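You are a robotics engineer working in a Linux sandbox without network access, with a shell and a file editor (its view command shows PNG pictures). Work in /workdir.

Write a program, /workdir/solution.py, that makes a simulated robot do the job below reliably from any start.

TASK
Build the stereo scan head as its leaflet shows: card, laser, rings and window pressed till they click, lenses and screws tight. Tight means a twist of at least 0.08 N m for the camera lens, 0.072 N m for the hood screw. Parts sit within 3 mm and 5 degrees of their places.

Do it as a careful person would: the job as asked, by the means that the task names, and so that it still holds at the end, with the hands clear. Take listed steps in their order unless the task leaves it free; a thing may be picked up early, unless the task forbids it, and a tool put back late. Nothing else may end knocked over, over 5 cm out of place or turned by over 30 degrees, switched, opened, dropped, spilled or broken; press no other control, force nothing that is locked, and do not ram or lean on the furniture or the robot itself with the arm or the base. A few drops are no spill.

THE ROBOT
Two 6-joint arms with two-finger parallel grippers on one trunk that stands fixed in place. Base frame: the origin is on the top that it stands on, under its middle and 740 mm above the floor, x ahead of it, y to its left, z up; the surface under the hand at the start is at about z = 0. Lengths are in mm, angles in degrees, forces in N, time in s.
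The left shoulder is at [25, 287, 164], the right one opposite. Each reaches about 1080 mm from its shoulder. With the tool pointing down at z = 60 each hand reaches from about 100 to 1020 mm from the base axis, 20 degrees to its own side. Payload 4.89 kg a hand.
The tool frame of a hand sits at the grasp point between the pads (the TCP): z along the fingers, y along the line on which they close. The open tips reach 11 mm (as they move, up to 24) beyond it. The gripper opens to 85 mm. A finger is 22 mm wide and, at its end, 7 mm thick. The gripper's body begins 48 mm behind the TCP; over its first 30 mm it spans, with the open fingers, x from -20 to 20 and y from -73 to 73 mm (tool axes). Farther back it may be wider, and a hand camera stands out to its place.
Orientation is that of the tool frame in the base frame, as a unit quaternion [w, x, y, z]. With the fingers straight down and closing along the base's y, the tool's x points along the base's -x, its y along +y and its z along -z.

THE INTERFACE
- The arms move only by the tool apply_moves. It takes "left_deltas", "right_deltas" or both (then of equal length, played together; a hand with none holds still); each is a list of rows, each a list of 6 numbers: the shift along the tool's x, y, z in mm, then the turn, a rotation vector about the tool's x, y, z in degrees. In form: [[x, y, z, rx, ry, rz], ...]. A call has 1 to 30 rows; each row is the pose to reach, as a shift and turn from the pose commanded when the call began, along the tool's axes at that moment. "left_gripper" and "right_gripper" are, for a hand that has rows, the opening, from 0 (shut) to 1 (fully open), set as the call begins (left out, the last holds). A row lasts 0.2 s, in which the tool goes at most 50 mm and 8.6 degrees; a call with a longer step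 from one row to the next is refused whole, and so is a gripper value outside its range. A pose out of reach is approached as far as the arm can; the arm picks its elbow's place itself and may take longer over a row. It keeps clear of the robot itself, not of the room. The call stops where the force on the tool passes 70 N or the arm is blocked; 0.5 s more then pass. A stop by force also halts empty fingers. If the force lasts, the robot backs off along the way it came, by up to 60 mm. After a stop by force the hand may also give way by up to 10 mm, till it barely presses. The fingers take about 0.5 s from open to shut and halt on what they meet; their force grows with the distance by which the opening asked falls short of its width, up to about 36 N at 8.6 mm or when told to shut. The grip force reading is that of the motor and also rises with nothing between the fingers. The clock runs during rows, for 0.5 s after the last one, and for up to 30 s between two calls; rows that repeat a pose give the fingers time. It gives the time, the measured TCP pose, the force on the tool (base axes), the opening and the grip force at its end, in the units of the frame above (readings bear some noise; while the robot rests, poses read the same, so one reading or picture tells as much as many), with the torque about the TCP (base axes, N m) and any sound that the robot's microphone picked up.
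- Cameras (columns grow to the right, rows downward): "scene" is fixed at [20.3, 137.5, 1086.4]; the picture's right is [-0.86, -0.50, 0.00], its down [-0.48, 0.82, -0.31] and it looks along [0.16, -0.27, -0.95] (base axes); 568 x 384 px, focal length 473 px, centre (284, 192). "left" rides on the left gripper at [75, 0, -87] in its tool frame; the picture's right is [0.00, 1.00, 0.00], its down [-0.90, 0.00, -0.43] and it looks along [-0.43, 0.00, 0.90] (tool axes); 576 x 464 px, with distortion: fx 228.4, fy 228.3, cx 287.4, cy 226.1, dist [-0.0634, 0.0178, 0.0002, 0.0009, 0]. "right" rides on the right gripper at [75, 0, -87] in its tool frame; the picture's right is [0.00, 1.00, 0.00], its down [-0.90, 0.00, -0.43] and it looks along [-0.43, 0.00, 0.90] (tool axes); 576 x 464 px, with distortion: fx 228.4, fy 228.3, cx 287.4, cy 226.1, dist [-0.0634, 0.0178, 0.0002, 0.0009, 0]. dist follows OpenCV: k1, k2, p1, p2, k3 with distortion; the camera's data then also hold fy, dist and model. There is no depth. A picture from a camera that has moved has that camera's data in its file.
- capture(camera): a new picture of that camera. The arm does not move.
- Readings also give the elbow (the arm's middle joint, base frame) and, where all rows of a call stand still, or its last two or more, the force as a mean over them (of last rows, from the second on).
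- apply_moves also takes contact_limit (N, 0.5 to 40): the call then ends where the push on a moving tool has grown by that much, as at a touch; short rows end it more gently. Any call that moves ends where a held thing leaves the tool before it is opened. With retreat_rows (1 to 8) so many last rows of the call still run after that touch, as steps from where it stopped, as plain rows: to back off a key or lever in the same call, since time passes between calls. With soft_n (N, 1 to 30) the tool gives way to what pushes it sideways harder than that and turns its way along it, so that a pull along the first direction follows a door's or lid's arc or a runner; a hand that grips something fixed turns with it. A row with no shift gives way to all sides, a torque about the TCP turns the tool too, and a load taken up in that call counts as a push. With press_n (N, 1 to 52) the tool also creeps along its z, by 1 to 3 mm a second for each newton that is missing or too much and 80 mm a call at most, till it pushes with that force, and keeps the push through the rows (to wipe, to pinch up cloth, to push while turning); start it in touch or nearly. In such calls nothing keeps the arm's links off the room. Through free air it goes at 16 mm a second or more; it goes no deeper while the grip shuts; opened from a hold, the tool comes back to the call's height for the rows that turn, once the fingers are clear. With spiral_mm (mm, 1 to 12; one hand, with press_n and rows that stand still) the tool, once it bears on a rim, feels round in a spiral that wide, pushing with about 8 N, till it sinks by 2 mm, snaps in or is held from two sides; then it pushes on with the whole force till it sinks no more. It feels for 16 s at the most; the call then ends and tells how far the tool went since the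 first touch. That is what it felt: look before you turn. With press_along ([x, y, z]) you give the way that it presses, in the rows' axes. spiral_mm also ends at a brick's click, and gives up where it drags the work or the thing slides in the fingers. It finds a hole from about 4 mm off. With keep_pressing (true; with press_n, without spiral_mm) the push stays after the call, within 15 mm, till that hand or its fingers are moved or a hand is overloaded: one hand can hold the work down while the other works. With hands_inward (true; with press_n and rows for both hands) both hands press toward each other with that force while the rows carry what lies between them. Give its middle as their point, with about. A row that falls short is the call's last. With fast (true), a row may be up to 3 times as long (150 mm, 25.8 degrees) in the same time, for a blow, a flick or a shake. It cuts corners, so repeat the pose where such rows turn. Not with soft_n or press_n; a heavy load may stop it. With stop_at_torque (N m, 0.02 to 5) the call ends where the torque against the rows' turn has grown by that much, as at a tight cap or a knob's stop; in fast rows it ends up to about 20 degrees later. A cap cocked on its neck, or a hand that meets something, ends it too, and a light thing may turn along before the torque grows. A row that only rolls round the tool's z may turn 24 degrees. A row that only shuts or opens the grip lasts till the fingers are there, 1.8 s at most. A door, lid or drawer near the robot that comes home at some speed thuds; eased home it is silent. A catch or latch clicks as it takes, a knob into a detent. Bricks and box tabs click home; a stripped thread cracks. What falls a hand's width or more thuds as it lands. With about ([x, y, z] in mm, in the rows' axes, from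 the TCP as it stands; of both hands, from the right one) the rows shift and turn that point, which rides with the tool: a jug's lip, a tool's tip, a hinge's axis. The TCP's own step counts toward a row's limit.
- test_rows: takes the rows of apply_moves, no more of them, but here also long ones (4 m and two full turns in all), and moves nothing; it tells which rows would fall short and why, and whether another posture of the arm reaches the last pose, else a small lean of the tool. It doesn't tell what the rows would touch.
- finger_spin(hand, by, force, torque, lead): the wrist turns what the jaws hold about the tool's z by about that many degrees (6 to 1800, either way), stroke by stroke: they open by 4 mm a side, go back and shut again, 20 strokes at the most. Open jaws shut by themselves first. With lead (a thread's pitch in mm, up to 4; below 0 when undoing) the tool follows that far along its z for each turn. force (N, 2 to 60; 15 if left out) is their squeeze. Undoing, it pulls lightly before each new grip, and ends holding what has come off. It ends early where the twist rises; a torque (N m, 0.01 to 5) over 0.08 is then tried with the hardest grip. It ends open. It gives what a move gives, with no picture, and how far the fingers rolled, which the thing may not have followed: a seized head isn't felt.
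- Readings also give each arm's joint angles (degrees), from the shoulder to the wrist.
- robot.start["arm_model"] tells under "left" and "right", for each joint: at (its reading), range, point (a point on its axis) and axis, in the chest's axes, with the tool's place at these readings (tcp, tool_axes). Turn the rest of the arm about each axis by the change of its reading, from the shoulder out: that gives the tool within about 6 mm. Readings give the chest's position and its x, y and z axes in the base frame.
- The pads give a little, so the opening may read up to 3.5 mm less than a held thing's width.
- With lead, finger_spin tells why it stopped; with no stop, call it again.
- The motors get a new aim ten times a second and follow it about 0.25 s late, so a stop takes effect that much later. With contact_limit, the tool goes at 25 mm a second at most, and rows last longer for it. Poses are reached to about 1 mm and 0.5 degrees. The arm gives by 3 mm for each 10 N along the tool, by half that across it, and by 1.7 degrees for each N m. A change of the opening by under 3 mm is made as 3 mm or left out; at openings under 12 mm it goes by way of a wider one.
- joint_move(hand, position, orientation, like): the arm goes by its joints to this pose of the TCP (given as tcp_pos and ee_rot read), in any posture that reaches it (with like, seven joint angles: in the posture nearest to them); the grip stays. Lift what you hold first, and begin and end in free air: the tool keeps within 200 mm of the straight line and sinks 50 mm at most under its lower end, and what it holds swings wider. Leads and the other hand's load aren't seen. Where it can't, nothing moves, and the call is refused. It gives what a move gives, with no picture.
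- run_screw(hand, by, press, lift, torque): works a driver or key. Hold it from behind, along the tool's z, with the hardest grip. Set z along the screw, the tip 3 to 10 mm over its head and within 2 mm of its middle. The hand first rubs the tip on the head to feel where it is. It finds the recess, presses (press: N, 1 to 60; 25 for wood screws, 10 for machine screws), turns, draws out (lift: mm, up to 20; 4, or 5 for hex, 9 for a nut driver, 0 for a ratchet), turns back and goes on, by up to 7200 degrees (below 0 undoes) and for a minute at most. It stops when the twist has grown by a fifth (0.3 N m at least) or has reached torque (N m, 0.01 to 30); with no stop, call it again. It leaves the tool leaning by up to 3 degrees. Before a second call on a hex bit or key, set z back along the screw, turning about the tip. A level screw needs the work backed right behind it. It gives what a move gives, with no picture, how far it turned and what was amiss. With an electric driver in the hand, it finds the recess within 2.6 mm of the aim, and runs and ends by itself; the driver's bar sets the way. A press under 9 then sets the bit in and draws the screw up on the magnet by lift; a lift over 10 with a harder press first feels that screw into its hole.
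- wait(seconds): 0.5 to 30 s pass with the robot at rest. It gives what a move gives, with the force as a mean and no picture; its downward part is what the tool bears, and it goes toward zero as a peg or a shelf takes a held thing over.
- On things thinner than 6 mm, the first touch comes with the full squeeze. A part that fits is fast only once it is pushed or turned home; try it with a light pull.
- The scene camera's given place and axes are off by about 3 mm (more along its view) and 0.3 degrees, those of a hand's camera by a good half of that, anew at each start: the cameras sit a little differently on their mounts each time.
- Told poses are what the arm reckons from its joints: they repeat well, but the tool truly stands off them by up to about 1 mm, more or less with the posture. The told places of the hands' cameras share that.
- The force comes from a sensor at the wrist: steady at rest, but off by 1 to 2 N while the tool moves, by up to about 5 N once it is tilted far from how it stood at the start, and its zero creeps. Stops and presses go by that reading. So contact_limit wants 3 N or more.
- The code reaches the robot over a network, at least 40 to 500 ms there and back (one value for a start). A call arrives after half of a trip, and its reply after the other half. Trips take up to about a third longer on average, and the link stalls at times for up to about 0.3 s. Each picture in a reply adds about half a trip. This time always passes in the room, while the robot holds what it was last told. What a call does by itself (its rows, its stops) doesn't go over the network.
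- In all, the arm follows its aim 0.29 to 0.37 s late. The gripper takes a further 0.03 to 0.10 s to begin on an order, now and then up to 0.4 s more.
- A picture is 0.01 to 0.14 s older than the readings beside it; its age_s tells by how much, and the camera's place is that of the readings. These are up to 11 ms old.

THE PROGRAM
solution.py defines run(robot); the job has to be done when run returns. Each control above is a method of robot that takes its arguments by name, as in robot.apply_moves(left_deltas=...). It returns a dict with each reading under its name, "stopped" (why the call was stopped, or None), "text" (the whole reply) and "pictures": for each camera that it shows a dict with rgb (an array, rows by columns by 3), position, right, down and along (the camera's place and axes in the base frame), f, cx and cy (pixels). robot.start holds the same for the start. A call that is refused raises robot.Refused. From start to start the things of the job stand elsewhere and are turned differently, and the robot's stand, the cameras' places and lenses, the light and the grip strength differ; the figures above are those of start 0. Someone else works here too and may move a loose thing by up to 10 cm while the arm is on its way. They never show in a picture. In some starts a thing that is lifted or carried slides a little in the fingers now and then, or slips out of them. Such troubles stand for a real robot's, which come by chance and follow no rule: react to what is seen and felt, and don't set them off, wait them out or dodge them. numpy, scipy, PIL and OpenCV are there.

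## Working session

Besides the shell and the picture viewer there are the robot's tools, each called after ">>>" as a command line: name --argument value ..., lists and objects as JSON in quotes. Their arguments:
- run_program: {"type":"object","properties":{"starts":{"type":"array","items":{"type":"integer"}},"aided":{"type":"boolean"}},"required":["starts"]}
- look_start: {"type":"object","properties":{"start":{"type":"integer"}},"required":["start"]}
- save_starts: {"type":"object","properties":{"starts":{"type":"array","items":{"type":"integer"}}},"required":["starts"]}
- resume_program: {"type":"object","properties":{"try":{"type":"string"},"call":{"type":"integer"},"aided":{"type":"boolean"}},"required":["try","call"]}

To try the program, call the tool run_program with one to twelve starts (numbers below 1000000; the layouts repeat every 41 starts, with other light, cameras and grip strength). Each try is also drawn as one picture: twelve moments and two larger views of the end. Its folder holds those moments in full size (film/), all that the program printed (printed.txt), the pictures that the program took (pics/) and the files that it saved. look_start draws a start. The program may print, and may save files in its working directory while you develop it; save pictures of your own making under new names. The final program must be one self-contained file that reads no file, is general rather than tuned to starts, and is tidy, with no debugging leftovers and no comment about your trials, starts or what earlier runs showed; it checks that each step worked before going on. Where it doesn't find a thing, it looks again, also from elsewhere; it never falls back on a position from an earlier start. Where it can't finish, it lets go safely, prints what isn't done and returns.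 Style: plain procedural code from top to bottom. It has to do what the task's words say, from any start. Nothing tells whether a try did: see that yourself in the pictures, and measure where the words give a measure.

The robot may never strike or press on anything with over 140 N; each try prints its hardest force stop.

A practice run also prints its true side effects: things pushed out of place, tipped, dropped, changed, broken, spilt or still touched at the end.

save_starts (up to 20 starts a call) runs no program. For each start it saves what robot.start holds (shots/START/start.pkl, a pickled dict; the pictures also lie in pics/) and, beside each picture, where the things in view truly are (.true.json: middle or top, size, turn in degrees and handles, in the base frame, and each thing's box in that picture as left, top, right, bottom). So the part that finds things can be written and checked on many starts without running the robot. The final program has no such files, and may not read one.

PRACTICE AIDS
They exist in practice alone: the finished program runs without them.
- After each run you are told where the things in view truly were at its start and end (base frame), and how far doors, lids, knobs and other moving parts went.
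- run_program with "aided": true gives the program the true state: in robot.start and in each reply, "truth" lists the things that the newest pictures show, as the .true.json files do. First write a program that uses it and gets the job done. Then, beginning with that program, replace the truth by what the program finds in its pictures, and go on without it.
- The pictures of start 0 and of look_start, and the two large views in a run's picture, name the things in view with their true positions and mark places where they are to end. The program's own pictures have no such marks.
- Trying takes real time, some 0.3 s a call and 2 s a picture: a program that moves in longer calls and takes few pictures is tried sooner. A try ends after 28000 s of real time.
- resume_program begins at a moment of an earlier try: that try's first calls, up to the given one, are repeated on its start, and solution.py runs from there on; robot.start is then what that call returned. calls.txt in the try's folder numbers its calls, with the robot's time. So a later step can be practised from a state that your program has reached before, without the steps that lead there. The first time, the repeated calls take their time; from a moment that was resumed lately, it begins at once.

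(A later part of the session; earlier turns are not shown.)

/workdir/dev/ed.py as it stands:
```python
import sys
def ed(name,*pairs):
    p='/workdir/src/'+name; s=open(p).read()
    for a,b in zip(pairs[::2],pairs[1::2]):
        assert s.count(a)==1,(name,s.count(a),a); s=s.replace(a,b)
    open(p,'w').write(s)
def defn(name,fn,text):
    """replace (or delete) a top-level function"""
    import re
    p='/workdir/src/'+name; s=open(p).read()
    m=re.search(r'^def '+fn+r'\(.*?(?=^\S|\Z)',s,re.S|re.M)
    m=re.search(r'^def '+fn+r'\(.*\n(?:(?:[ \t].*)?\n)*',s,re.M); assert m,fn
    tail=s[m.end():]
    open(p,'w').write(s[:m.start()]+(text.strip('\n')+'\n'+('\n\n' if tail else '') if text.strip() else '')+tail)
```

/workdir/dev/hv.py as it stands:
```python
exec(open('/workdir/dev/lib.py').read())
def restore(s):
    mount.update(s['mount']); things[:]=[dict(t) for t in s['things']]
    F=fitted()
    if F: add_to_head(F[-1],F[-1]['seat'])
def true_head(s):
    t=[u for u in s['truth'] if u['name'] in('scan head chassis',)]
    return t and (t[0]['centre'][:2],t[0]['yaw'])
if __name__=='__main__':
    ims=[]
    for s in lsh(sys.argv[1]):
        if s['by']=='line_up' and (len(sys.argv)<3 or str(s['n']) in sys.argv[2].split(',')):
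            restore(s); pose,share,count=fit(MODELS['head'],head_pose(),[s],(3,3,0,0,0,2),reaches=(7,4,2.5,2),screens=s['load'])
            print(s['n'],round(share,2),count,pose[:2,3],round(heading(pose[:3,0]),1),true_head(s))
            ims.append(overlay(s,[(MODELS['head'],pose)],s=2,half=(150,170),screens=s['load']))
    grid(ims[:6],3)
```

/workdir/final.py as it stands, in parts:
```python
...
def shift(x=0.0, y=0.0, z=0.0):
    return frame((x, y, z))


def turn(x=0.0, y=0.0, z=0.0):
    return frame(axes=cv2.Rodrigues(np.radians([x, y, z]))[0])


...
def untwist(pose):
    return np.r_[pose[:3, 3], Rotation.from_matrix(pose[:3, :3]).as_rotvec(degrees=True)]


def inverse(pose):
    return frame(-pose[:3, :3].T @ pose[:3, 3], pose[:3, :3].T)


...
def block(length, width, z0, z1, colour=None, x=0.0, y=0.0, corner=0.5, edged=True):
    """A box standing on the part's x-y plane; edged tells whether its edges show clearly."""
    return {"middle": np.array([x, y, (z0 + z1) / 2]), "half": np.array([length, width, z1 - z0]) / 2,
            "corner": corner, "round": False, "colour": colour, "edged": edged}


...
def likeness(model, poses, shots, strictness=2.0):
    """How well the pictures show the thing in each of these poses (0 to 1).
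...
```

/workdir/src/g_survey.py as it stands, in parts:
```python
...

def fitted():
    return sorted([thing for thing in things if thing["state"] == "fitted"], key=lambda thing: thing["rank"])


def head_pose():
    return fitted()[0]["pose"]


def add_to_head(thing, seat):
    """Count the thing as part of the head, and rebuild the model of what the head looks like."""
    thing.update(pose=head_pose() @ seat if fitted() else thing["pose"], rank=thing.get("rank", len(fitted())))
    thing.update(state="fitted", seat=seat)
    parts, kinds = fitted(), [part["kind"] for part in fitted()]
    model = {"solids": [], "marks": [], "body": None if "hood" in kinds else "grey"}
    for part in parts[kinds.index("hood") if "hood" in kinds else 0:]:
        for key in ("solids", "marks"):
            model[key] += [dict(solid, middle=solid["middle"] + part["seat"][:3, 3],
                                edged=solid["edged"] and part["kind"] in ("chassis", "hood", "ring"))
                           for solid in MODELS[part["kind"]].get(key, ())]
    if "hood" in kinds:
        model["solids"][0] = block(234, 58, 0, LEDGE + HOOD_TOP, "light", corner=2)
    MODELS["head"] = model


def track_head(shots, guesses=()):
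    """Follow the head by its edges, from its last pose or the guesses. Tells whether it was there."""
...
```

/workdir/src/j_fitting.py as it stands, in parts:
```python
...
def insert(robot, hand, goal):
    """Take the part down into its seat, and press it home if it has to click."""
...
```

View /workdir/v/a.png

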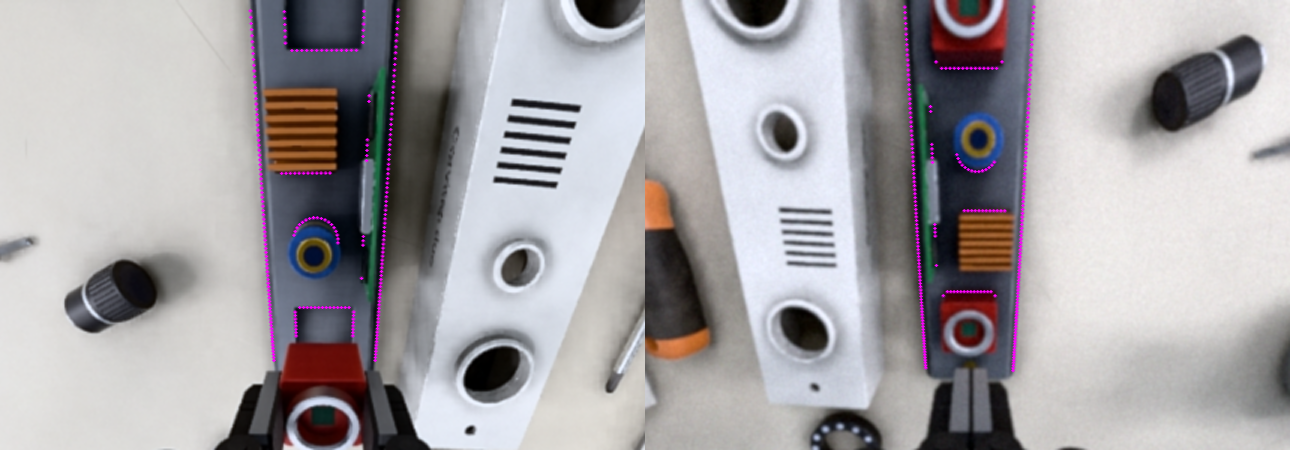

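```bash
cd /workdir; python3 - <<'E'
import sys; sys.path.insert(0,'dev')
from ed import *
defn('g_survey.py','add_to_head','''
def add_to_head(thing, seat):
    """Count the thing as part of the head, and rebuild the model of what the head looks like."""
    thing.update(pose=head_pose() @ seat if fitted() else thing["pose"], rank=thing.get("rank", len(fitted())))
    thing.update(state="fitted", seat=seat)
    parts, kinds = fitted(), [part["kind"] for part in fitted()]
    model = {"solids": [], "marks": [], "body": None if "hood" in kinds else "grey"}
    for part in parts[kinds.index("hood") if "hood" in kinds else 0:]:
        place = part["seat"][:3, 3]
        model["marks"] = [mark for mark in model["marks"] if np.linalg.norm((mark["middle"] - place)[:2]) > 1]
        for key in ("solids", "marks"):
            model[key] += [dict(solid, middle=solid["middle"] + place, edged=solid["edged"] and part["kind"] in EDGED)
                           for solid in MODELS[part["kind"]].get(key, ())]
    if "hood" in kinds:
        model["solids"][0] = block(234, 58, 0, LEDGE + HOOD_TOP, "light", corner=2)
    MODELS["head"] = model
''')
ed('g_survey.py','def fitted():','EDGED = ("chassis", "sink", "laser", "module", "hood", "ring")     # the parts whose edges mark the head\n\n\ndef fitted():')
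E
cat > dev/he.py <<'E'
"""evaluate head tracking on saved snaps: he.py RUNGLOB"""
exec(open('/workdir/dev/hv.py').read().split("if __name__")[0])
def truth_pose(s):
    for name in('scan head chassis','scan head hood'):
        t=[u for u in s['truth'] if u['name']==name and (name[-1]=='s' or 'hood' in [p['kind'] for p in fitted()])]
        if t: return shift(*t[0]['centre'][:2],0)@turn(z=t[0]['yaw'])
def cases(pat):
    for d in sorted(glob.glob('/workdir/runs/'+pat)):
        seen={}
        for f in sorted(glob.glob(d+'/sh/*.pkl')):
            s=pickle.load(open(f,'rb'))
            if s['by'] not in('line_up','fit_part','tighten') or not s['truth']: continue
            k=(sum(t['state']=='fitted' for t in s['things']),s['by'],len(s['load']))
            if k in seen: continue
            seen[k]=1; yield d.split('_start')[1],k[0],s
if __name__=='__main__':
  if len(sys.argv)>2: exec(sys.argv[2])
  R=[]
  for st,n,s in cases(sys.argv[1]):
    if st=='2' and n>6: continue
    restore(s); T=truth_pose(s)
    if T is None: continue
    B=head_pose()
    if np.abs(untwist(inverse(T)@B)).max()<1.5: T=B
    M=MODELS['head']; out=[]
    for g in [shift(),shift(5),shift(-5),shift(11),shift(-11),shift(0,6),shift(0,-6),turn(z=180)]:
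        p,share,count=fit(M,T@g,[s],(3,3,0,0,0,2),reaches=(7,4,2.5,2),screens=s['load'])
        e=untwist(inverse(T)@p); out.append((share,likeness(M,[p],[s])[0],count,np.abs(e).max(),*e[[0,1,5]]))
    R.append((st,n,s['by'],s['n'],np.array(out)))
  pickle.dump(R,open('/tmp/he.pkl','wb'))
  for n in sorted({r[1] for r in R}):
    rs=[r for r in R if r[1]==n]; A=np.array([r[4] for r in rs]); wrong=A[...,3]>3
    def margin(sc): return np.sort(sc[:,0]-np.where(wrong,sc,0).max(1))[:3].round(2)
    print(n,len(rs),'share',np.sort(A[:,0,0])[:2].round(2),np.median(A[:,0,0]).round(2),'alike',np.sort(A[:,0,1])[:2].round(2),np.median(A[:,0,1]).round(2),'err',np.sqrt((A[:,0,4:]**2).mean(0)).round(2),'m_share',margin(A[...,0]),'m_both',margin(np.sqrt(A[...,0]*A[...,1])))
E
(python3 dev/he.py "031_start[2-7]" > /tmp/a1 &  python3 dev/he.py "031_start[2-7]" "MODELS['chassis']['solids'][1]['edged']=True" > /tmp/a2; wait); cat /tmp/a1; echo; cat /tmp/a2
```

```text
1 5 share [0.93 0.93] 0.94 alike [0.37 0.37] 0.38 err [0.66 1.16 0.1 ] m_share [0.25 0.26 0.26] m_both [0.17 0.18 0.18]
2 10 share [0.85 0.93] 0.95 alike [0.38 0.4 ] 0.45 err [0.48 0.32 0.07] m_share [0.06 0.07 0.07] m_both [0.14 0.16 0.16]
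3 10 share [0.69 0.71] 0.9 alike [0.35 0.46] 0.52 err [0.39 0.7  0.1 ] m_share [0.1  0.11 0.12] m_both [0.19 0.2  0.24]
4 10 share [0.7  0.77] 0.87 alike [0.4  0.45] 0.59 err [0.74 0.75 0.11] m_share [0.09 0.1  0.1 ] m_both [0.05 0.13 0.26]
5 10 share [0.78 0.85] 0.91 alike [0.33 0.35] 0.5 err [0.45 0.37 0.15] m_share [0.16 0.18 0.19] m_both [0.01 0.04 0.05]
6 10 share [0.73 0.74] 0.83 alike [0.43 0.46] 0.52 err [0.54 0.37 0.17] m_share [0.   0.15 0.16] m_both [-0.07  0.11  0.17]
7 12 share [0.64 0.65] 0.81 alike [0.24 0.33] 0.79 err [0.66 0.68 0.29] m_share [0.   0.   0.13] m_both [0.01 0.09 0.11]
8 7 share [0.64 0.65] 0.69 alike [0.21 0.33] 0.6 err [1.45 0.88 0.2 ] m_share [-0.03 -0.   -0.  ] m_both [-0.14  0.11  0.21]
9 3 share [0.58 0.71] 0.71 alike [0.45 0.73] 0.73 err [0.58 0.49 0.22] m_share [0.   0.2  0.21] m_both [-0.09  0.11  0.27]
10 3 share [0.85 0.87] 0.87 alike [0.4  0.48] 0.48 err [0.46 0.26 0.17] m_share [0.21 0.22 0.28] m_both [0.06 0.15 0.44]
11 2 share [0.83 0.99] 0.91 alike [0.31 0.47] 0.39 err [0.18 0.45 0.13] m_share [0.   0.13] m_both [-0.14  0.06]
12 2 share [0.89 0.92] 0.91 alike [0.47 0.54] 0.51 err [0.68 0.59 0.1 ] m_share [0.15 0.25] m_both [-0.01  0.15]
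13 2 share [0.84 0.87] 0.86 alike [0.37 0.63] 0.5 err [1.02 0.1  0.15] m_share [0.24 0.26] m_both [0.07 0.08]
14 1 share [0.89] 0.89 alike [0.71] 0.71 err [0.36 0.13 0.04] m_share [0.26] m_both [0.25]

1 5 share [0.93 0.93] 0.94 alike [0.37 0.37] 0.38 err [0.66 1.16 0.1 ] m_share [0.25 0.26 0.26] m_both [0.17 0.18 0.18]
2 10 share [0.79 0.94] 0.95 alike [0.38 0.4 ] 0.44 err [0.49 0.32 0.07] m_share [0.07 0.08 0.1 ] m_both [0.14 0.16 0.16]
3 10 share [0.72 0.74] 0.91 alike [0.35 0.46] 0.53 err [0.38 0.7  0.1 ] m_share [0.1  0.1  0.12] m_both [0.18 0.19 0.26]
4 10 share [0.71 0.77] 0.87 alike [0.4  0.45] 0.59 err [0.74 0.75 0.11] m_share [0.09 0.09 0.1 ] m_both [0.05 0.13 0.26]
5 10 share [0.78 0.85] 0.91 alike [0.33 0.35] 0.5 err [0.45 0.37 0.15] m_share [0.16 0.18 0.19] m_both [0.01 0.04 0.05]
6 10 share [0.67 0.69] 0.83 alike [0.43 0.46] 0.52 err [0.56 0.33 0.16] m_share [0.   0.14 0.16] m_both [-0.07  0.11  0.17]
7 12 share [0.64 0.65] 0.81 alike [0.24 0.33] 0.79 err [0.66 0.68 0.29] m_share [0.   0.   0.13] m_both [0.01 0.09 0.11]
8 7 share [0.64 0.65] 0.69 alike [0.21 0.33] 0.6 err [1.45 0.88 0.2 ] m_share [-0.03 -0.   -0.  ] m_both [-0.14  0.11  0.21]
9 3 share [0.58 0.71] 0.71 alike [0.45 0.73] 0.73 err [0.58 0.49 0.22] m_share [0.   0.2  0.21] m_both [-0.09  0.11  0.27]
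10 3 share [0.85 0.87] 0.87 alike [0.4  0.48] 0.48 err [0.46 0.26 0.17] m_share [0.21 0.22 0.28] m_both [0.06 0.15 0.44]
11 2 share [0.83 0.99] 0.91 alike [0.31 0.47] 0.39 err [0.18 0.45 0.13] m_share [0.   0.13] m_both [-0.14  0.06]
12 2 share [0.89 0.92] 0.91 alike [0.47 0.54] 0.51 err [0.68 0.59 0.1 ] m_share [0.15 0.25] m_both [-0.01  0.15]
13 2 share [0.84 0.87] 0.86 alike [0.37 0.63] 0.5 err [1.02 0.1  0.15] m_share [0.24 0.26] m_both [0.07 0.08]
14 1 share [0.89] 0.89 alike [0.71] 0.71 err [0.36 0.13 0.04] m_share [0.26] m_both [0.25]
```

```bash
cd /workdir; cat > dev/t.py <<'E'
import pickle,numpy as np
np.set_printoptions(precision=2,suppress=True,linewidth=170)
R=pickle.load(open('/tmp/he.pkl','rb'))
for st,n,by,k,A in R:
    wrong=A[:,3]>3; m=A[0,0]-np.where(wrong,A[:,0],0)[:7].max()
    if m<0.1 or A[0,0]<0.7 or A[0,3]>1.5: print(st,n,by,k,'true',A[0],'| worst',np.where(wrong,A[:,0],0)[:7].argmax(),A[np.where(wrong,A[:,0],0)[:7].argmax()][[0,1,4,5,6]])
E
python3 dev/t.py
```

```text
2 6 line_up 225 true [  0.67   0.64 394.     0.57   0.09  -0.57  -0.32] | worst 3 [ 0.26  0.26 13.94 -0.33 -0.19]
3 6 line_up 240 true [  0.69   0.58 389.     0.81  -0.81   0.02   0.15] | worst 1 [0.33 0.34 4.3  0.4  0.19]
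3 7 line_up 302 true [  0.65   0.81 151.     0.35  -0.13  -0.35   0.14] | worst 3 [ 0.35  0.69  6.82 -0.21  0.09]
3 8 tighten 385 true [  0.69   0.56 128.     0.85  -0.85   0.81   0.2 ] | worst 0 [ 0.69  0.56 -0.85  0.81  0.2 ]
6 1 line_up 91 true [  0.95   0.37 383.     1.8   -0.81  -1.8    0.01] | worst 3 [ 0.57  0.17 10.12 -1.78  0.03]
6 3 line_up 146 true [  0.93   0.67 503.     1.88   1.13   1.88  -0.07] | worst 3 [ 0.4   0.3  10.34  1.9  -0.15]
6 8 tighten 407 true [  0.69   0.68 125.     1.86  -0.81   1.86  -0.39] | worst 0 [ 0.69  0.68 -0.81  1.86 -0.39]
6 8 line_up 455 true [  0.65   0.6  166.     0.37  -0.11  -0.37  -0.18] | worst 4 [ 0.32  0.26 -9.81 -0.1  -0.01]
7 7 line_up 363 true [  0.64   0.69 164.     0.86  -0.86   0.09   0.41] | worst 4 [ 0.34  0.84 -5.82  0.07  0.39]
7 8 tighten 452 true [  0.66   0.33 131.     1.93  -1.93   0.34   0.06] | worst 3 [0.44 0.12 9.38 0.23 0.14]
7 8 line_up 487 true [  0.64   0.21 130.     3.06   3.06   0.81  -0.13] | worst 3 [ 0.65  0.21  3.3   0.96 -0.05]
7 9 tighten 582 true [  0.58   0.45 129.     0.69   0.69   0.24  -0.34] | worst 0 [ 0.58  0.45  0.69  0.24 -0.34]
```

```bash
cd /workdir; dev/sm 031_start11 "touch|ribs|strokes|spin|> top|probe" 140 | awk '/===== 8/{f=1} f' | head -40; grep -n "snap" runs/031_start11/log.txt | awk -F'#' '$2+0>500 && $2+0<790' | grep -v survey | cut -d'#' -f2 | tr '\n' ';'
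```

```text
===== 8 screw 517
 > way screw right 7.12 rough 36.66 26.37
 > close screw [0.71 0.42 0.72 0.59 0.4 ] 0.88 [-0.1 1.46 -0.81 1.96 0. -0.24]
 > short -0.56
 > way screw right 30.39 False 21 0.0
 > close screw [0.79 0.58 0.79 0.79 0.69 0.69 0.67 0.36 0.09] 0.89 [ 0.19 -1.22 1.53 2.67 0. -0.33]
 > way screw left 11.32 False 21 20.0
 > close screw [0.65 0.67 0.68 0.64 0.52 0.18] 0.77 [ 0.09 1.26 0.74 0.89 -0. -0.11]
 > short 0.21
 > handover [-0.15 -0.72 0.31 0.26 0.23 0.07]
 > TROUBLE the right hand missed the screw
 > way screw right 29.18 False 21 0.0
 > close screw [0.76 0.37 0.64 0.34 0.33 0.31] 0.91 [-0.24 1.5 -1.95 4.04 0. -0.5 ]
 > short 7.49
 > TROUBLE the right hand missed the screw
 > way screw right 26.04 False 21 0.0
 > close screw [0.69 0.45 0.74 0.46] 0.94 [-0.23 -0.95 -1.89 -2.69 0. 0.33]
 > short 5.59
 > TROUBLE the right hand missed the screw
 > head 0.99 1 3323 [-0.16 -0.02 0. 0. 0. 0.06]
 > way screw right 15.23 False 21 0.0
 > close screw [0.74 0.6 0.61 0.6 0.5 0.4 ] 0.87 [ 0.19 1.02 1.58 3.9 -0. -0.48]
 > short 9.69
 > TROUBLE the right hand missed the screw
 > way screw right 12.04 False 21 0.0
 > close screw [0.78 0.55 0.75 0.51 0.2 ] 0.92 [ 0.01 -1.11 0.12 -3.12 0. 0.38]
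 > short 9.39
 > TROUBLE the right hand missed the screw
 > way screw left 11.29 False 21 20.0
 > close screw [0.62 0.69 0.65 0.62 0.49] 0.8 [ 3.54 1.38 28.83 176.19 -0. -21.63]
 > way screw left 10.61 False 21 20.0
 > TROUBLE the right hand finds no way aside
 > head 0.95 1 2999 [0.19 0.09 0. 0. 0. 0.12]
 > way screw left 11.28 False 21 20.0
 > close screw [0.66 0.71 0.5 0.49 0.38 0.29] 0.79 [ 3.58 1.05 29.14 175.9 -0. -21.6 ]
 > way screw right 10.64 False 21 20.0
 > close screw [0.59 0.84 0.87 0.87 0.57 0.57 0.47 0.39 0.21] 0.95 [ 3.61 0.17 29.4 -177.33 0. 21.77]
 > way screw left 11.3 False 21 20.0
 > close screw [0.74 0.71 0.71 0.69 0.69 0.52 0.47 0.26 0.13 0.13] 0.77 [ 0.34 0.63 2.74 1.26 -0. -0.15]
 > short 0.19
517 snap right by tighten;521 snap right by approach;534 snap right by approach;539 snap left by approach;564 snap right by approach;572 snap right by approach;636 snap right by approach;644 snap right by approach;653 snap left by approach;715 snap left by approach;721 snap right by approach;726 snap left by approach;748 snap left by approach;770 snap left by approach;786 snap right by line_up;
```

```bash
cd /workdir; ls; ls dev src; wc -l src/*; cat dev/drive.py; cat dev/full.py; cat dev/dbg.py
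```

```text
dev
final.py
pics
runs
shots
solution.py
src
start0
v
dev:
base0.py
build
dbg.py
drive.py
e1.py
e2.py
e3.py
ed.py
full.py
he.py
header.txt
hv.py
lg
lib.py
m1.py
m2.py
m3.py
m4.py
m8.pkl
m8b.pkl
off.py
p1.py
p2.py
p3.py
rep
show.py
sim.py
sm
stock.py
survey0.py
t.py
vw.py
x1.py
x2.py

src:
a0_note.py
a_geometry.py
b_parts.py
c_vision.py
d_motion.py
e_finding.py
f_clutter.py
g_survey.py
h_grips.py
i_handling.py
j_fitting.py
k_job.py
     1 src/a0_note.py
   164 src/a_geometry.py
   136 src/b_parts.py
   177 src/c_vision.py
   338 src/d_motion.py
   205 src/e_finding.py
    58 src/f_clutter.py
   226 src/g_survey.py
   200 src/h_grips.py
   166 src/i_handling.py
   224 src/j_fitting.py
   121 src/k_job.py
  2016 total
_ts=take_stock; CNT=[0]
def take_stock(robot):
    CNT[0]+=1
    if CNT[0]>6: raise SystemExit('too many surveys')
    _ts(robot)
_ds=do_step
def do_step(robot,kind,seat):
    i=len(fitted()); log('=====',i,kind,robot.n); ok=_ds(robot,kind,seat); save_state(robot,f'{i}'); return ok
_run=run
def run(robot):
    t=time.time(); _run(Spy(robot)); note('cpu',time.process_time(),'real',time.time()-t)
def resume(robot,path,last=99):
    robot=Spy(robot); take_in(robot.start); load_state(robot,path)
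    steps=[("chassis", shift()), *STEPS][len(fitted()):last+1]
    while steps and do_step(robot,*steps[0]): steps.pop(0)
    clear_hands(robot); print('left',[k for k,_ in steps])
exec(open('/workdir/dev/dbg.py').read())
exec(open('/workdir/dev/drive.py').read())
"""development wrapper: logging robot, truth helpers"""
exec(open('/workdir/dev/lib.py').read())
NAMES={'scan head chassis':'chassis','copper heat sink':'sink','camera module':'module','scan head hood':'hood','circuit card':'card','laser module':'laser','camera lens':'lens','lamp ring':'ring','laser window':'window','cross screwdriver':'driver','hood screw':'screw','card and screw holder':'holder'}
STD=('clock','left_tcp','right_tcp','left_ee','right_ee','left_ft','right_ft','left_wrist','right_wrist','left_width','right_width','left_finger','right_finger','left_joint','right_joint','left_elbow','right_elbow','chest','left joints allow','right joints allow')
LOG=open('log.txt','a',buffering=1)
def log(*a): print(*a,file=LOG)
SHOTS=[]; TRUTH={}
class Spy:
    def __init__(s,r): s.r=r; s.start=r.start; s.Refused=r.Refused; s.n=0
    def __getattr__(s,name):
        f=getattr(s.r,name)
        def call(**k):
            s.n+=1; r=f(**k)
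            if 'truth' in r: TRUTH['last']=r['truth']
            if name in('capture','test_rows'): return r
            hs=[h for h in HANDS if h+'_deltas' in k or k.get('hand')==h] or HANDS
            extra=' | '.join(l for l in r['text'].split('\n') if not l.startswith(STD) and not l.startswith('truth'))
            opts={a:(len(b) if a.endswith('deltas') else b) for a,b in k.items()}
            log(f"#{s.n} {r['clock']} {name} {opts}",*[f"{h[0]}:{r[h+'_tcp_pos']} F{r[h+'_ft_force']} w{r[h+'_width']}" for h in hs],extra,'STOP:'+str(r['stopped']) if r['stopped'] else '')
            return r
        return call
_snap=snap
def snap(robot,hand):
    s=_snap(robot,hand); s['n']=robot.n; s['tools']={h:tool(h) for h in HANDS}; s['openings']={h:opening(h) for h in HANDS}
    s['by']=sys._getframe(1).f_code.co_name; s['truth']=TRUTH.get('last'); s['mount']={h:mount[h].copy() for h in HANDS}
    os.makedirs('sh',exist_ok=True); pickle.dump(s,open(f"sh/{robot.n:04d}.pkl",'wb'))
    log(f"#{robot.n} snap {hand} by {s['by']}")
    return s
def fmt(T): return f"{T[:3,3]} z{T[:3,2].round(3).tolist()} yaw {heading(T[:3,0]):.1f}"
def truth_of(start):
    seen={}
    for c in ['scene','left','right']:
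        for t in json.load(open(f'/workdir/shots/{start}/pics/000_{c}.true.json'))['things']: seen[(t['name'],tuple(t['centre']))]=t
    return list(seen.values())
def wedge(x,y,yaw):
    T=shift(x,y,0)@turn(z=yaw+90)
    return (T@shift(-96.5,0,0)@turn(y=27),[block(20,420,0,297,x=10)])
def save_state(robot,tag):
    pickle.dump(dict(n=robot.n,things=things,held={h:next((i for i,t in enumerate(things) if t is held[h]),None) for h in HANDS},mount=mount,aim=aim,bench=bench),open(f'state_{tag}.pkl','wb')); log('STATE',tag,'call',robot.n)
def load_state(robot,path):
    d=pickle.load(open(path,'rb')); things[:]=d['things']; mount.update(d['mount']); aim.update(d['aim']); bench.update(d['bench']); robot.n=d['n']
    for h in HANDS: held[h]=None if d['held'][h] is None else things[d['held'][h]]
    if fitted(): add_to_head(fitted()[-1],fitted()[-1]['seat'])
def note(*a): log('  >',*[np.round(x,2) if isinstance(x,(float,np.floating,np.ndarray)) else x for x in a])
def truth_list():
    t=TRUTH.get('last') or []
    return t['things'] if isinstance(t,dict) else t
def audit():
    """compare beliefs with the newest truth"""
    out=[]
    for t in things:
        c=carry(pose_of(t),(0,0,max(s['middle'][2]+s['half'][2] for s in MODELS[t['kind']]['solids'])/2))
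        m=[u for u in truth_list() if NAMES.get(u['name'])==t['kind']]
        if m:
            u=min(m,key=lambda u:np.linalg.norm(c-u['centre'])); d=np.array(u['centre'])-c
            if t['state']=='held': log('  TRUE held',t['kind'],'off in tool axes',np.round(tool(next(h for h in HANDS if held[h] is t))[:3,:3].T@d,1),'tilt',u['tilt'],'believed',round(angle_between(pose_of(t)[:3,2],UP),1))
_snap2=snap
def snap(robot,hand):
    s=_snap(robot,hand); s['n']=robot.n; s['tools']={h:tool(h) for h in HANDS}; s['openings']={h:opening(h) for h in HANDS}
    s['by']=sys._getframe(1).f_code.co_name; s['truth']=TRUTH.get('last'); s['mount']={h:mount[h].copy() for h in HANDS}
    s['things']=[dict(t,pose=pose_of(t)) for t in things]
    os.makedirs('sh',exist_ok=True); pickle.dump(s,open(f"sh/{robot.n:04d}.pkl",'wb'))
    log(f"#{robot.n} snap {hand} by {s['by']}")
    if held[hand] and 'last' in TRUTH: audit()
    return s
```

```bash
cd /workdir; cat src/a_geometry.py src/b_parts.py
```

```text
import itertools
import re

import cv2
import numpy as np
from scipy import ndimage
from scipy.spatial.transform import Rotation

HANDS = ("left", "right")
OTHER = {"left": "right", "right": "left"}
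UP = np.array([0.0, 0.0, 1.0])


class Trouble(Exception):
    """A step did not work out."""


# ---------------------------------------------------------------- frames (4 x 4, mm and degrees)

def frame(position=(0, 0, 0), axes=np.eye(3)):
    result = np.eye(4)
    result[:3, :3] = axes
    result[:3, 3] = position
    return result


def shift(x=0.0, y=0.0, z=0.0):
    return frame((x, y, z))


def turn(x=0.0, y=0.0, z=0.0):
    return frame(axes=cv2.Rodrigues(np.radians([x, y, z]))[0])


def twist(six):
    return shift(*six[:3]) @ turn(*six[3:])


def untwist(pose):
    return np.r_[pose[:3, 3], Rotation.from_matrix(pose[:3, :3]).as_rotvec(degrees=True)]


def inverse(pose):
    return frame(-pose[:3, :3].T @ pose[:3, 3], pose[:3, :3].T)


def carry(pose, points):
    return np.asarray(points, float) @ pose[:3, :3].T + pose[:3, 3]


def unit(vector):
    return vector / np.maximum(np.linalg.norm(vector, axis=-1, keepdims=True), 1e-9)


def heading(vector):
    return np.degrees(np.arctan2(vector[1], vector[0]))


def angle_between(a, b):
    return np.degrees(np.arccos(np.clip(unit(a) @ unit(b), -1, 1)))


def fingers_down(position, yaw):
    """Tool pose that points straight down; the hand camera looks along the heading yaw."""
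    return shift(*position) @ turn(z=yaw) @ turn(y=180)


# ---------------------------------------------------------------- shapes

def block(length, width, z0, z1, colour=None, x=0.0, y=0.0, corner=0.5, edged=True):
    """A box standing on the part's x-y plane; edged tells whether its edges show clearly."""
    return {"middle": np.array([x, y, (z0 + z1) / 2]), "half": np.array([length, width, z1 - z0]) / 2,
            "corner": corner, "round": False, "colour": colour, "edged": edged}


def drum(diameter, z0, z1, colour=None, x=0.0, y=0.0, edged=True):
    return dict(block(diameter, diameter, z0, z1, colour, x, y, diameter / 2, edged), round=True)


def distance_to(solid, points):
    """Distance of points (in the solid's part frame) from the solid; below zero inside it."""
    offset = np.abs(points - solid["middle"])
    if solid["round"]:
        offset = np.stack([np.hypot(offset[..., 0], offset[..., 1]), offset[..., 2]], -1) - solid["half"][1:]
    else:
        offset = offset - solid["half"]
    return np.linalg.norm(np.maximum(offset, 0), axis=-1) + np.minimum(offset.max(-1), 0)


def ray_span(solid, eye, points, shrink=0.15):
    """Where the rays from eye (0) through points (1) enter and leave the solid."""
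    start, way, half = eye - solid["middle"], points - eye, solid["half"] - shrink
    way = np.where(np.abs(way) < 1e-9, 1e-9, way)
    a, b = (-half - start) / way, (half - start) / way
    enter, leave = np.minimum(a, b).max(1), np.maximum(a, b).min(1)
    if solid["round"]:
        square = (way[:, :2] ** 2).sum(1)
        nearest = -(way[:, :2] @ start[:2]) / square
        depth = nearest ** 2 - (start[:2] @ start[:2] - half[0] ** 2) / square
        root = np.sqrt(np.maximum(depth, 0))
        enter, leave = np.maximum(enter, nearest - root), np.minimum(leave, nearest + root)
    return enter, leave


def perimeter(solid, spacing):
    """Points round the solid's cross-section, with their outward normals."""
    corner = solid["corner"]
    core = solid["half"][:2] - corner
    count = max(int(np.ceil(corner * np.pi / 2 / spacing)), 3) if solid["round"] else 0
    points, normals = [], []
    for quarter, signs in enumerate([(1, 1), (-1, 1), (-1, -1), (1, -1)]):
        for angle in (quarter + (np.arange(count) + 0.5) / max(count, 1)) * np.pi / 2:
            normals.append([np.cos(angle), np.sin(angle)])
            points.append(corner * np.array(normals[-1]))
        if not solid["round"]:
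            normal = np.round([np.cos((quarter + 1) * np.pi / 2), np.sin((quarter + 1) * np.pi / 2)])
            first = core * signs + corner * normal
            last = 2 * (first @ normal) * normal - first
            steps = max(int(np.linalg.norm(last - first) / spacing), 1)
            for share in (np.arange(steps) + 1) / (steps + 1):
                normals.append(normal)
                points.append(first + share * (last - first))
    return np.array(points) + solid["middle"][:2], np.array(normals)


def outline(solid, eye, spacing):
    """Points on the solid's contour as seen from eye, with tangents and outward normals."""
    z0, z1 = solid["middle"][2] - solid["half"][2], solid["middle"][2] + solid["half"][2]
    flat, side = perimeter(solid, spacing)
    side = np.c_[side, np.zeros(len(side))]
    facing = ((eye[:2] - flat) * side[:, :2]).sum(1) > 0
    points, tangents, normals = [], [], []
    for z, cap in ((z0, -UP), (z1, UP)):
        on = facing != ((eye[2] - z) * cap[2] > 0)
        points.append(np.c_[flat[on], np.full(on.sum(), z)])
        tangents.append(np.cross(UP, side[on]))
        normals.append(side[on] + cap)
    core = solid["half"][:2] - solid["corner"]
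    pivots = solid["middle"][:2] + core * np.array([(1, 1), (-1, 1), (-1, -1), (1, -1)])
    ways = pivots - eye[:2]
    reach = np.linalg.norm(ways, axis=1)
    if facing.any() and reach.min() > solid["corner"]:
        ahead = unit(solid["middle"][:2] - eye[:2])
        angles = np.arctan2(ahead[0] * ways[:, 1] - ahead[1] * ways[:, 0], ways @ ahead)
        steps = max(int((z1 - z0) / spacing), 1)
        heights = z0 + (z1 - z0) * (np.arange(steps) + 1) / (steps + 1)
        for sign in (1, -1):
            graze = sign * angles + np.arcsin(solid["corner"] / reach)
            angle = np.arctan2(ahead[1], ahead[0]) + sign * (graze.max() + np.pi / 2)
            normal = np.array([np.cos(angle), np.sin(angle), 0])
            foot = pivots[graze.argmax()] + solid["corner"] * normal[:2]
            points.append(np.c_[np.tile(foot, (steps, 1)), heights])
            tangents.append(np.tile(UP, (steps, 1)))
            normals.append(np.tile(normal, (steps, 1)))
    return np.vstack(points), np.vstack(tangents), np.vstack(normals)


def rim(solid, eye, spacing):
    """The edge of the solid's top face (a pocket's mouth, a print), where eye is above it."""
    z = solid["middle"][2] + solid["half"][2]
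    flat, side = perimeter(solid, spacing)
    points, side = np.c_[flat, np.full(len(flat), z)], np.c_[side, np.zeros(len(side))]
    on = unit(eye - points)[:, 2] > 0.25
    return points[on], np.cross(UP, side[on]), side[on]


# ---------------------------------------------------------------- the gripper

def tip_reach(opening):
    """How far the finger tips stand beyond the TCP at this opening."""
    return np.sqrt(57.5 ** 2 - (opening / 2 - 5.7) ** 2) - 33.0


def gripper_solids(opening):
    tip, half = tip_reach(opening), opening / 2
    solids = [block(40, 80, -80, -46)]
    for side in (1, -1):
        solids += [block(22, 8, tip - 38, tip, y=side * (half + 4)),
                   block(22, 14, tip - 38, tip - 5, y=side * (half + 7)),
                   block(36, 34 + 0.3 * half, -80, tip - 40, y=side * (0.85 * half + 14))]
    return solids


def gripper_balls(opening):
    """The hand as balls (x, y, z, radius) in its tool frame."""
    tip, half = tip_reach(opening), opening / 2
    knuckle = np.array([58.0, -62 - 0.27 * opening])
    joint = np.array([half + 20, tip - 48])
    balls = [(0, 0, -150, 40), (0, 0, -122, 40), (0, 0, -72, 26), (0, 24, -82, 24), (0, -24, -82, 24),
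             (80, 0, -99, 21), (55, 0, -112, 12), (-45, 0, -112, 21), (-45, 0, -94, 21)]
    for side in (1, -1):
        for x in (-7.5, 0, 7.5):
            balls.append((x, side * (half + 3.7), tip - 3.7, 3.7))
        for x, back in itertools.product((-4.5, 4.5), (12, 22, 32)):
            balls.append((x, side * (half + 7.2), tip - back, 7.2))
        for x in (-8, 8):
            balls += [(x, side * (half + 8), tip - 47, 11), (x, side * (half / 2 + 10), tip / 2 - 58, 11)]
        for share in (0, 0.5, 1):
            y, z = joint + share * (knuckle - joint)
            balls.append((0, side * y, z, 12))
    return np.array(balls, float)


# ---------------------------------------------------------------- the things of the job
# A part's frame has its origin under its middle, and z up as it sits in the finished head.

DECK, LEDGE, HOOD_TOP, BOSS_TOP = 14.0, 6.0, 43.3, 49.2
ROOF = LEDGE + HOOD_TOP
CAMERA_X, SCREW_X, SINK_AT, LASER_AT, SLOT_Y = 68.0, 104.0, (-22.0, -8.0), (20.0, -4.0), 19.3


def lying(height, middle, tilt=90.0, spin=0.0):
    return shift(z=height) @ turn(y=tilt) @ turn(z=spin) @ shift(z=-middle)


def toppled(height):
    return shift(z=height) @ turn(x=180)


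# solids: the body; marks: holes and prints on top faces; rests: the ways it may lie on the bench, the
# usual one first; key: a colour blob that gives it away (colour, height, radius), or a pair of such
# blobs (and their distance); count: how many the job has.
MODELS = {
    "chassis": {
        "solids": [block(234, 58, 0, LEDGE, "grey", corner=5), block(224, 50, LEDGE, DECK, "grey", edged=False),
                   *[drum(10.5, DECK, 46, "yellow", side * SCREW_X) for side in (1, -1)]],
        "marks": [*[block(29.8, 29.8, 0, DECK, "shade", side * CAMERA_X) for side in (1, -1)],
                  block(25.8, 25.8, 0, DECK, "shade", *SINK_AT), drum(20.8, 0, DECK, "shade", *LASER_AT),
                  block(80.8, 2.3, 0, DECK, "shade", 0, SLOT_Y),
                  *[drum(5, 0, 46, "shade", side * SCREW_X) for side in (1, -1)]],
        "rests": [shift()], "key": ("yellow", 34, 5, 2 * SCREW_X), "body": "grey", "count": 1, "views": (6,)},
    "hood": {
        "solids": [block(234, 58, 0, HOOD_TOP, "light", corner=2),
                   drum(19.5, HOOD_TOP, BOSS_TOP, None, *LASER_AT, edged=False),
                   *[drum(35, HOOD_TOP, BOSS_TOP, None, side * CAMERA_X, edged=False) for side in (1, -1)]],
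        "marks": [*[block(1.9, 24, 0, HOOD_TOP, "shade", -34 + 4.8 * i, -8, 0.1) for i in range(6)],
                  *[drum(5.4, 0, HOOD_TOP, "shade", side * SCREW_X) for side in (1, -1)],
                  *[drum(29.2, 0, BOSS_TOP, "hole", side * CAMERA_X) for side in (1, -1)],
                  drum(14.6, 0, BOSS_TOP, "hole", *LASER_AT)],
        "rests": [shift()], "key": ("hole", 46, 11, 2 * CAMERA_X), "body": None, "count": 1, "views": (6,)},
    "holder": {
        "solids": [block(110, 90, 0, 16, "slate", corner=7)],
        "marks": [drum(5.4, 0, 16, "shade", side * 28, 22.4) for side in (1, -1)],
        "rests": [shift()], "key": ("slate", 14, 36), "body": "slate", "count": 1, "period": 180},
    "card": {
        "solids": [block(79.5, 1.6, 0, 37.4, "green", corner=0.1), block(25.8, 4, 12.5, 34.5, "metal", 0, -2.8),
                   *[block(13, 1.4, 15.5, 26.5, "shade", side * 28, -1.5, 0.1) for side in (1, -1)]],
        "rests": [shift(z=4), lying(0.8, 18.7, spin=-90), lying(2.8, 18.7, spin=90)],
        "key": ("green", 26, 18), "body": None, "count": 1, "sunk": 13, "sure": 0.45, "views": (6, 170)},
    "sink": {
        "solids": [block(25, 25, 0, 34.2, "copper", corner=0.2)],
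        "rests": [shift(), lying(12.5, 17), lying(12.5, 17, spin=90), toppled(34.2)],
        "key": ("copper", 14, 12), "body": "copper", "count": 1, "period": 180},
    "laser": {
        "solids": [drum(19.8, 0, 22, "blue"), drum(20.2, 22, 30, "yellow"), drum(19.8, 30, 38, "blue"),
                   drum(12.2, 38, 41.8, None, edged=False)],
        "rests": [lying(10, 19), shift(), toppled(41.8)], "key": ("blue", 10, 13), "body": "blue", "count": 1, "period": 0},
    "module": {
        "solids": [block(28.6, 28.6, 0, 30.5, "red", corner=2), drum(25.3, 30.5, 35.5, "metal")],
        "rests": [shift(), lying(14.3, 15), toppled(35.5)], "key": ("red", 14, 14), "body": "red", "count": 2, "period": 90},
    "screw": {
        "solids": [drum(5, 0, 22, "steel"), drum(9, 22, 26, "steel")],
        "rests": [lying(3.6, 15, 83), shift(), toppled(26)], "key": ("steel", 3.5, 6), "body": "steel", "count": 2, "period": 0},
    "lens": {
        "solids": [drum(16, 0, 5.5, "metal", edged=False), drum(23.5, 5.5, 21.4, "dark"),
                   drum(25.4, 21.4, 23.6, "metal", edged=False), drum(27.2, 23.6, 41, "dark")],
        "rests": [lying(13.2, 23, 87), shift(), toppled(41)], "key": ("dark", 13, 13), "body": "dark", "count": 2, "period": 0},
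    "ring": {
        "solids": [drum(52, 0, 11.8, "dark")],
        "marks": [drum(35.5, 0, 11.8, "open")],
        "rests": [shift(), toppled(11.8)], "key": ("dark", 8, 26), "body": "dark", "count": 2, "period": 0},
    "window": {
        "solids": [drum(26, 0, 15.4, "blue")],
        "marks": [drum(18, 0, 15.4, "shade")],
        "rests": [shift(), lying(13, 7.7), toppled(15.4)], "key": ("blue", 9, 12), "body": "blue", "count": 1, "period": 0},
    "driver": {
        "solids": [drum(5.5, 0, 105, edged=False), drum(25, 105, 128, "copper"), drum(31, 128, 188, "dark"),
                   drum(31, 188, 200, "copper")],
        "rests": [lying(14.5, 155, 86)], "key": ("copper", 14, 10, 78), "body": "dark", "count": 1},
}


def middle_of(model):
    """The middle of the thing's main body, on its own z axis."""
    return UP * np.average([solid["middle"][2] for solid in model["solids"]],
                           weights=[solid["half"].prod() for solid in model["solids"]])


def balls_of(model):
    """A carried thing as balls (x, y, z, radius) in its own frame."""
    balls = []
    for solid in model["solids"]:
        radius = min(solid["half"].min(), 8.0) if not solid["round"] else min(solid["half"].min(), 14.0)
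        room = solid["half"] - radius
        spots = [np.linspace(-r, r, int(np.ceil(2 * r / max(2 * radius, 14))) + 1) for r in room]
        for spot in itertools.product(*spots):
            across = np.hypot(spot[0], spot[1])
            scale = min(1.0, room[0] / across) if solid["round"] and across else 1.0
            balls.append([*(solid["middle"] + np.array(spot) * (scale, scale, 1)), radius])
    return np.array(balls)
```

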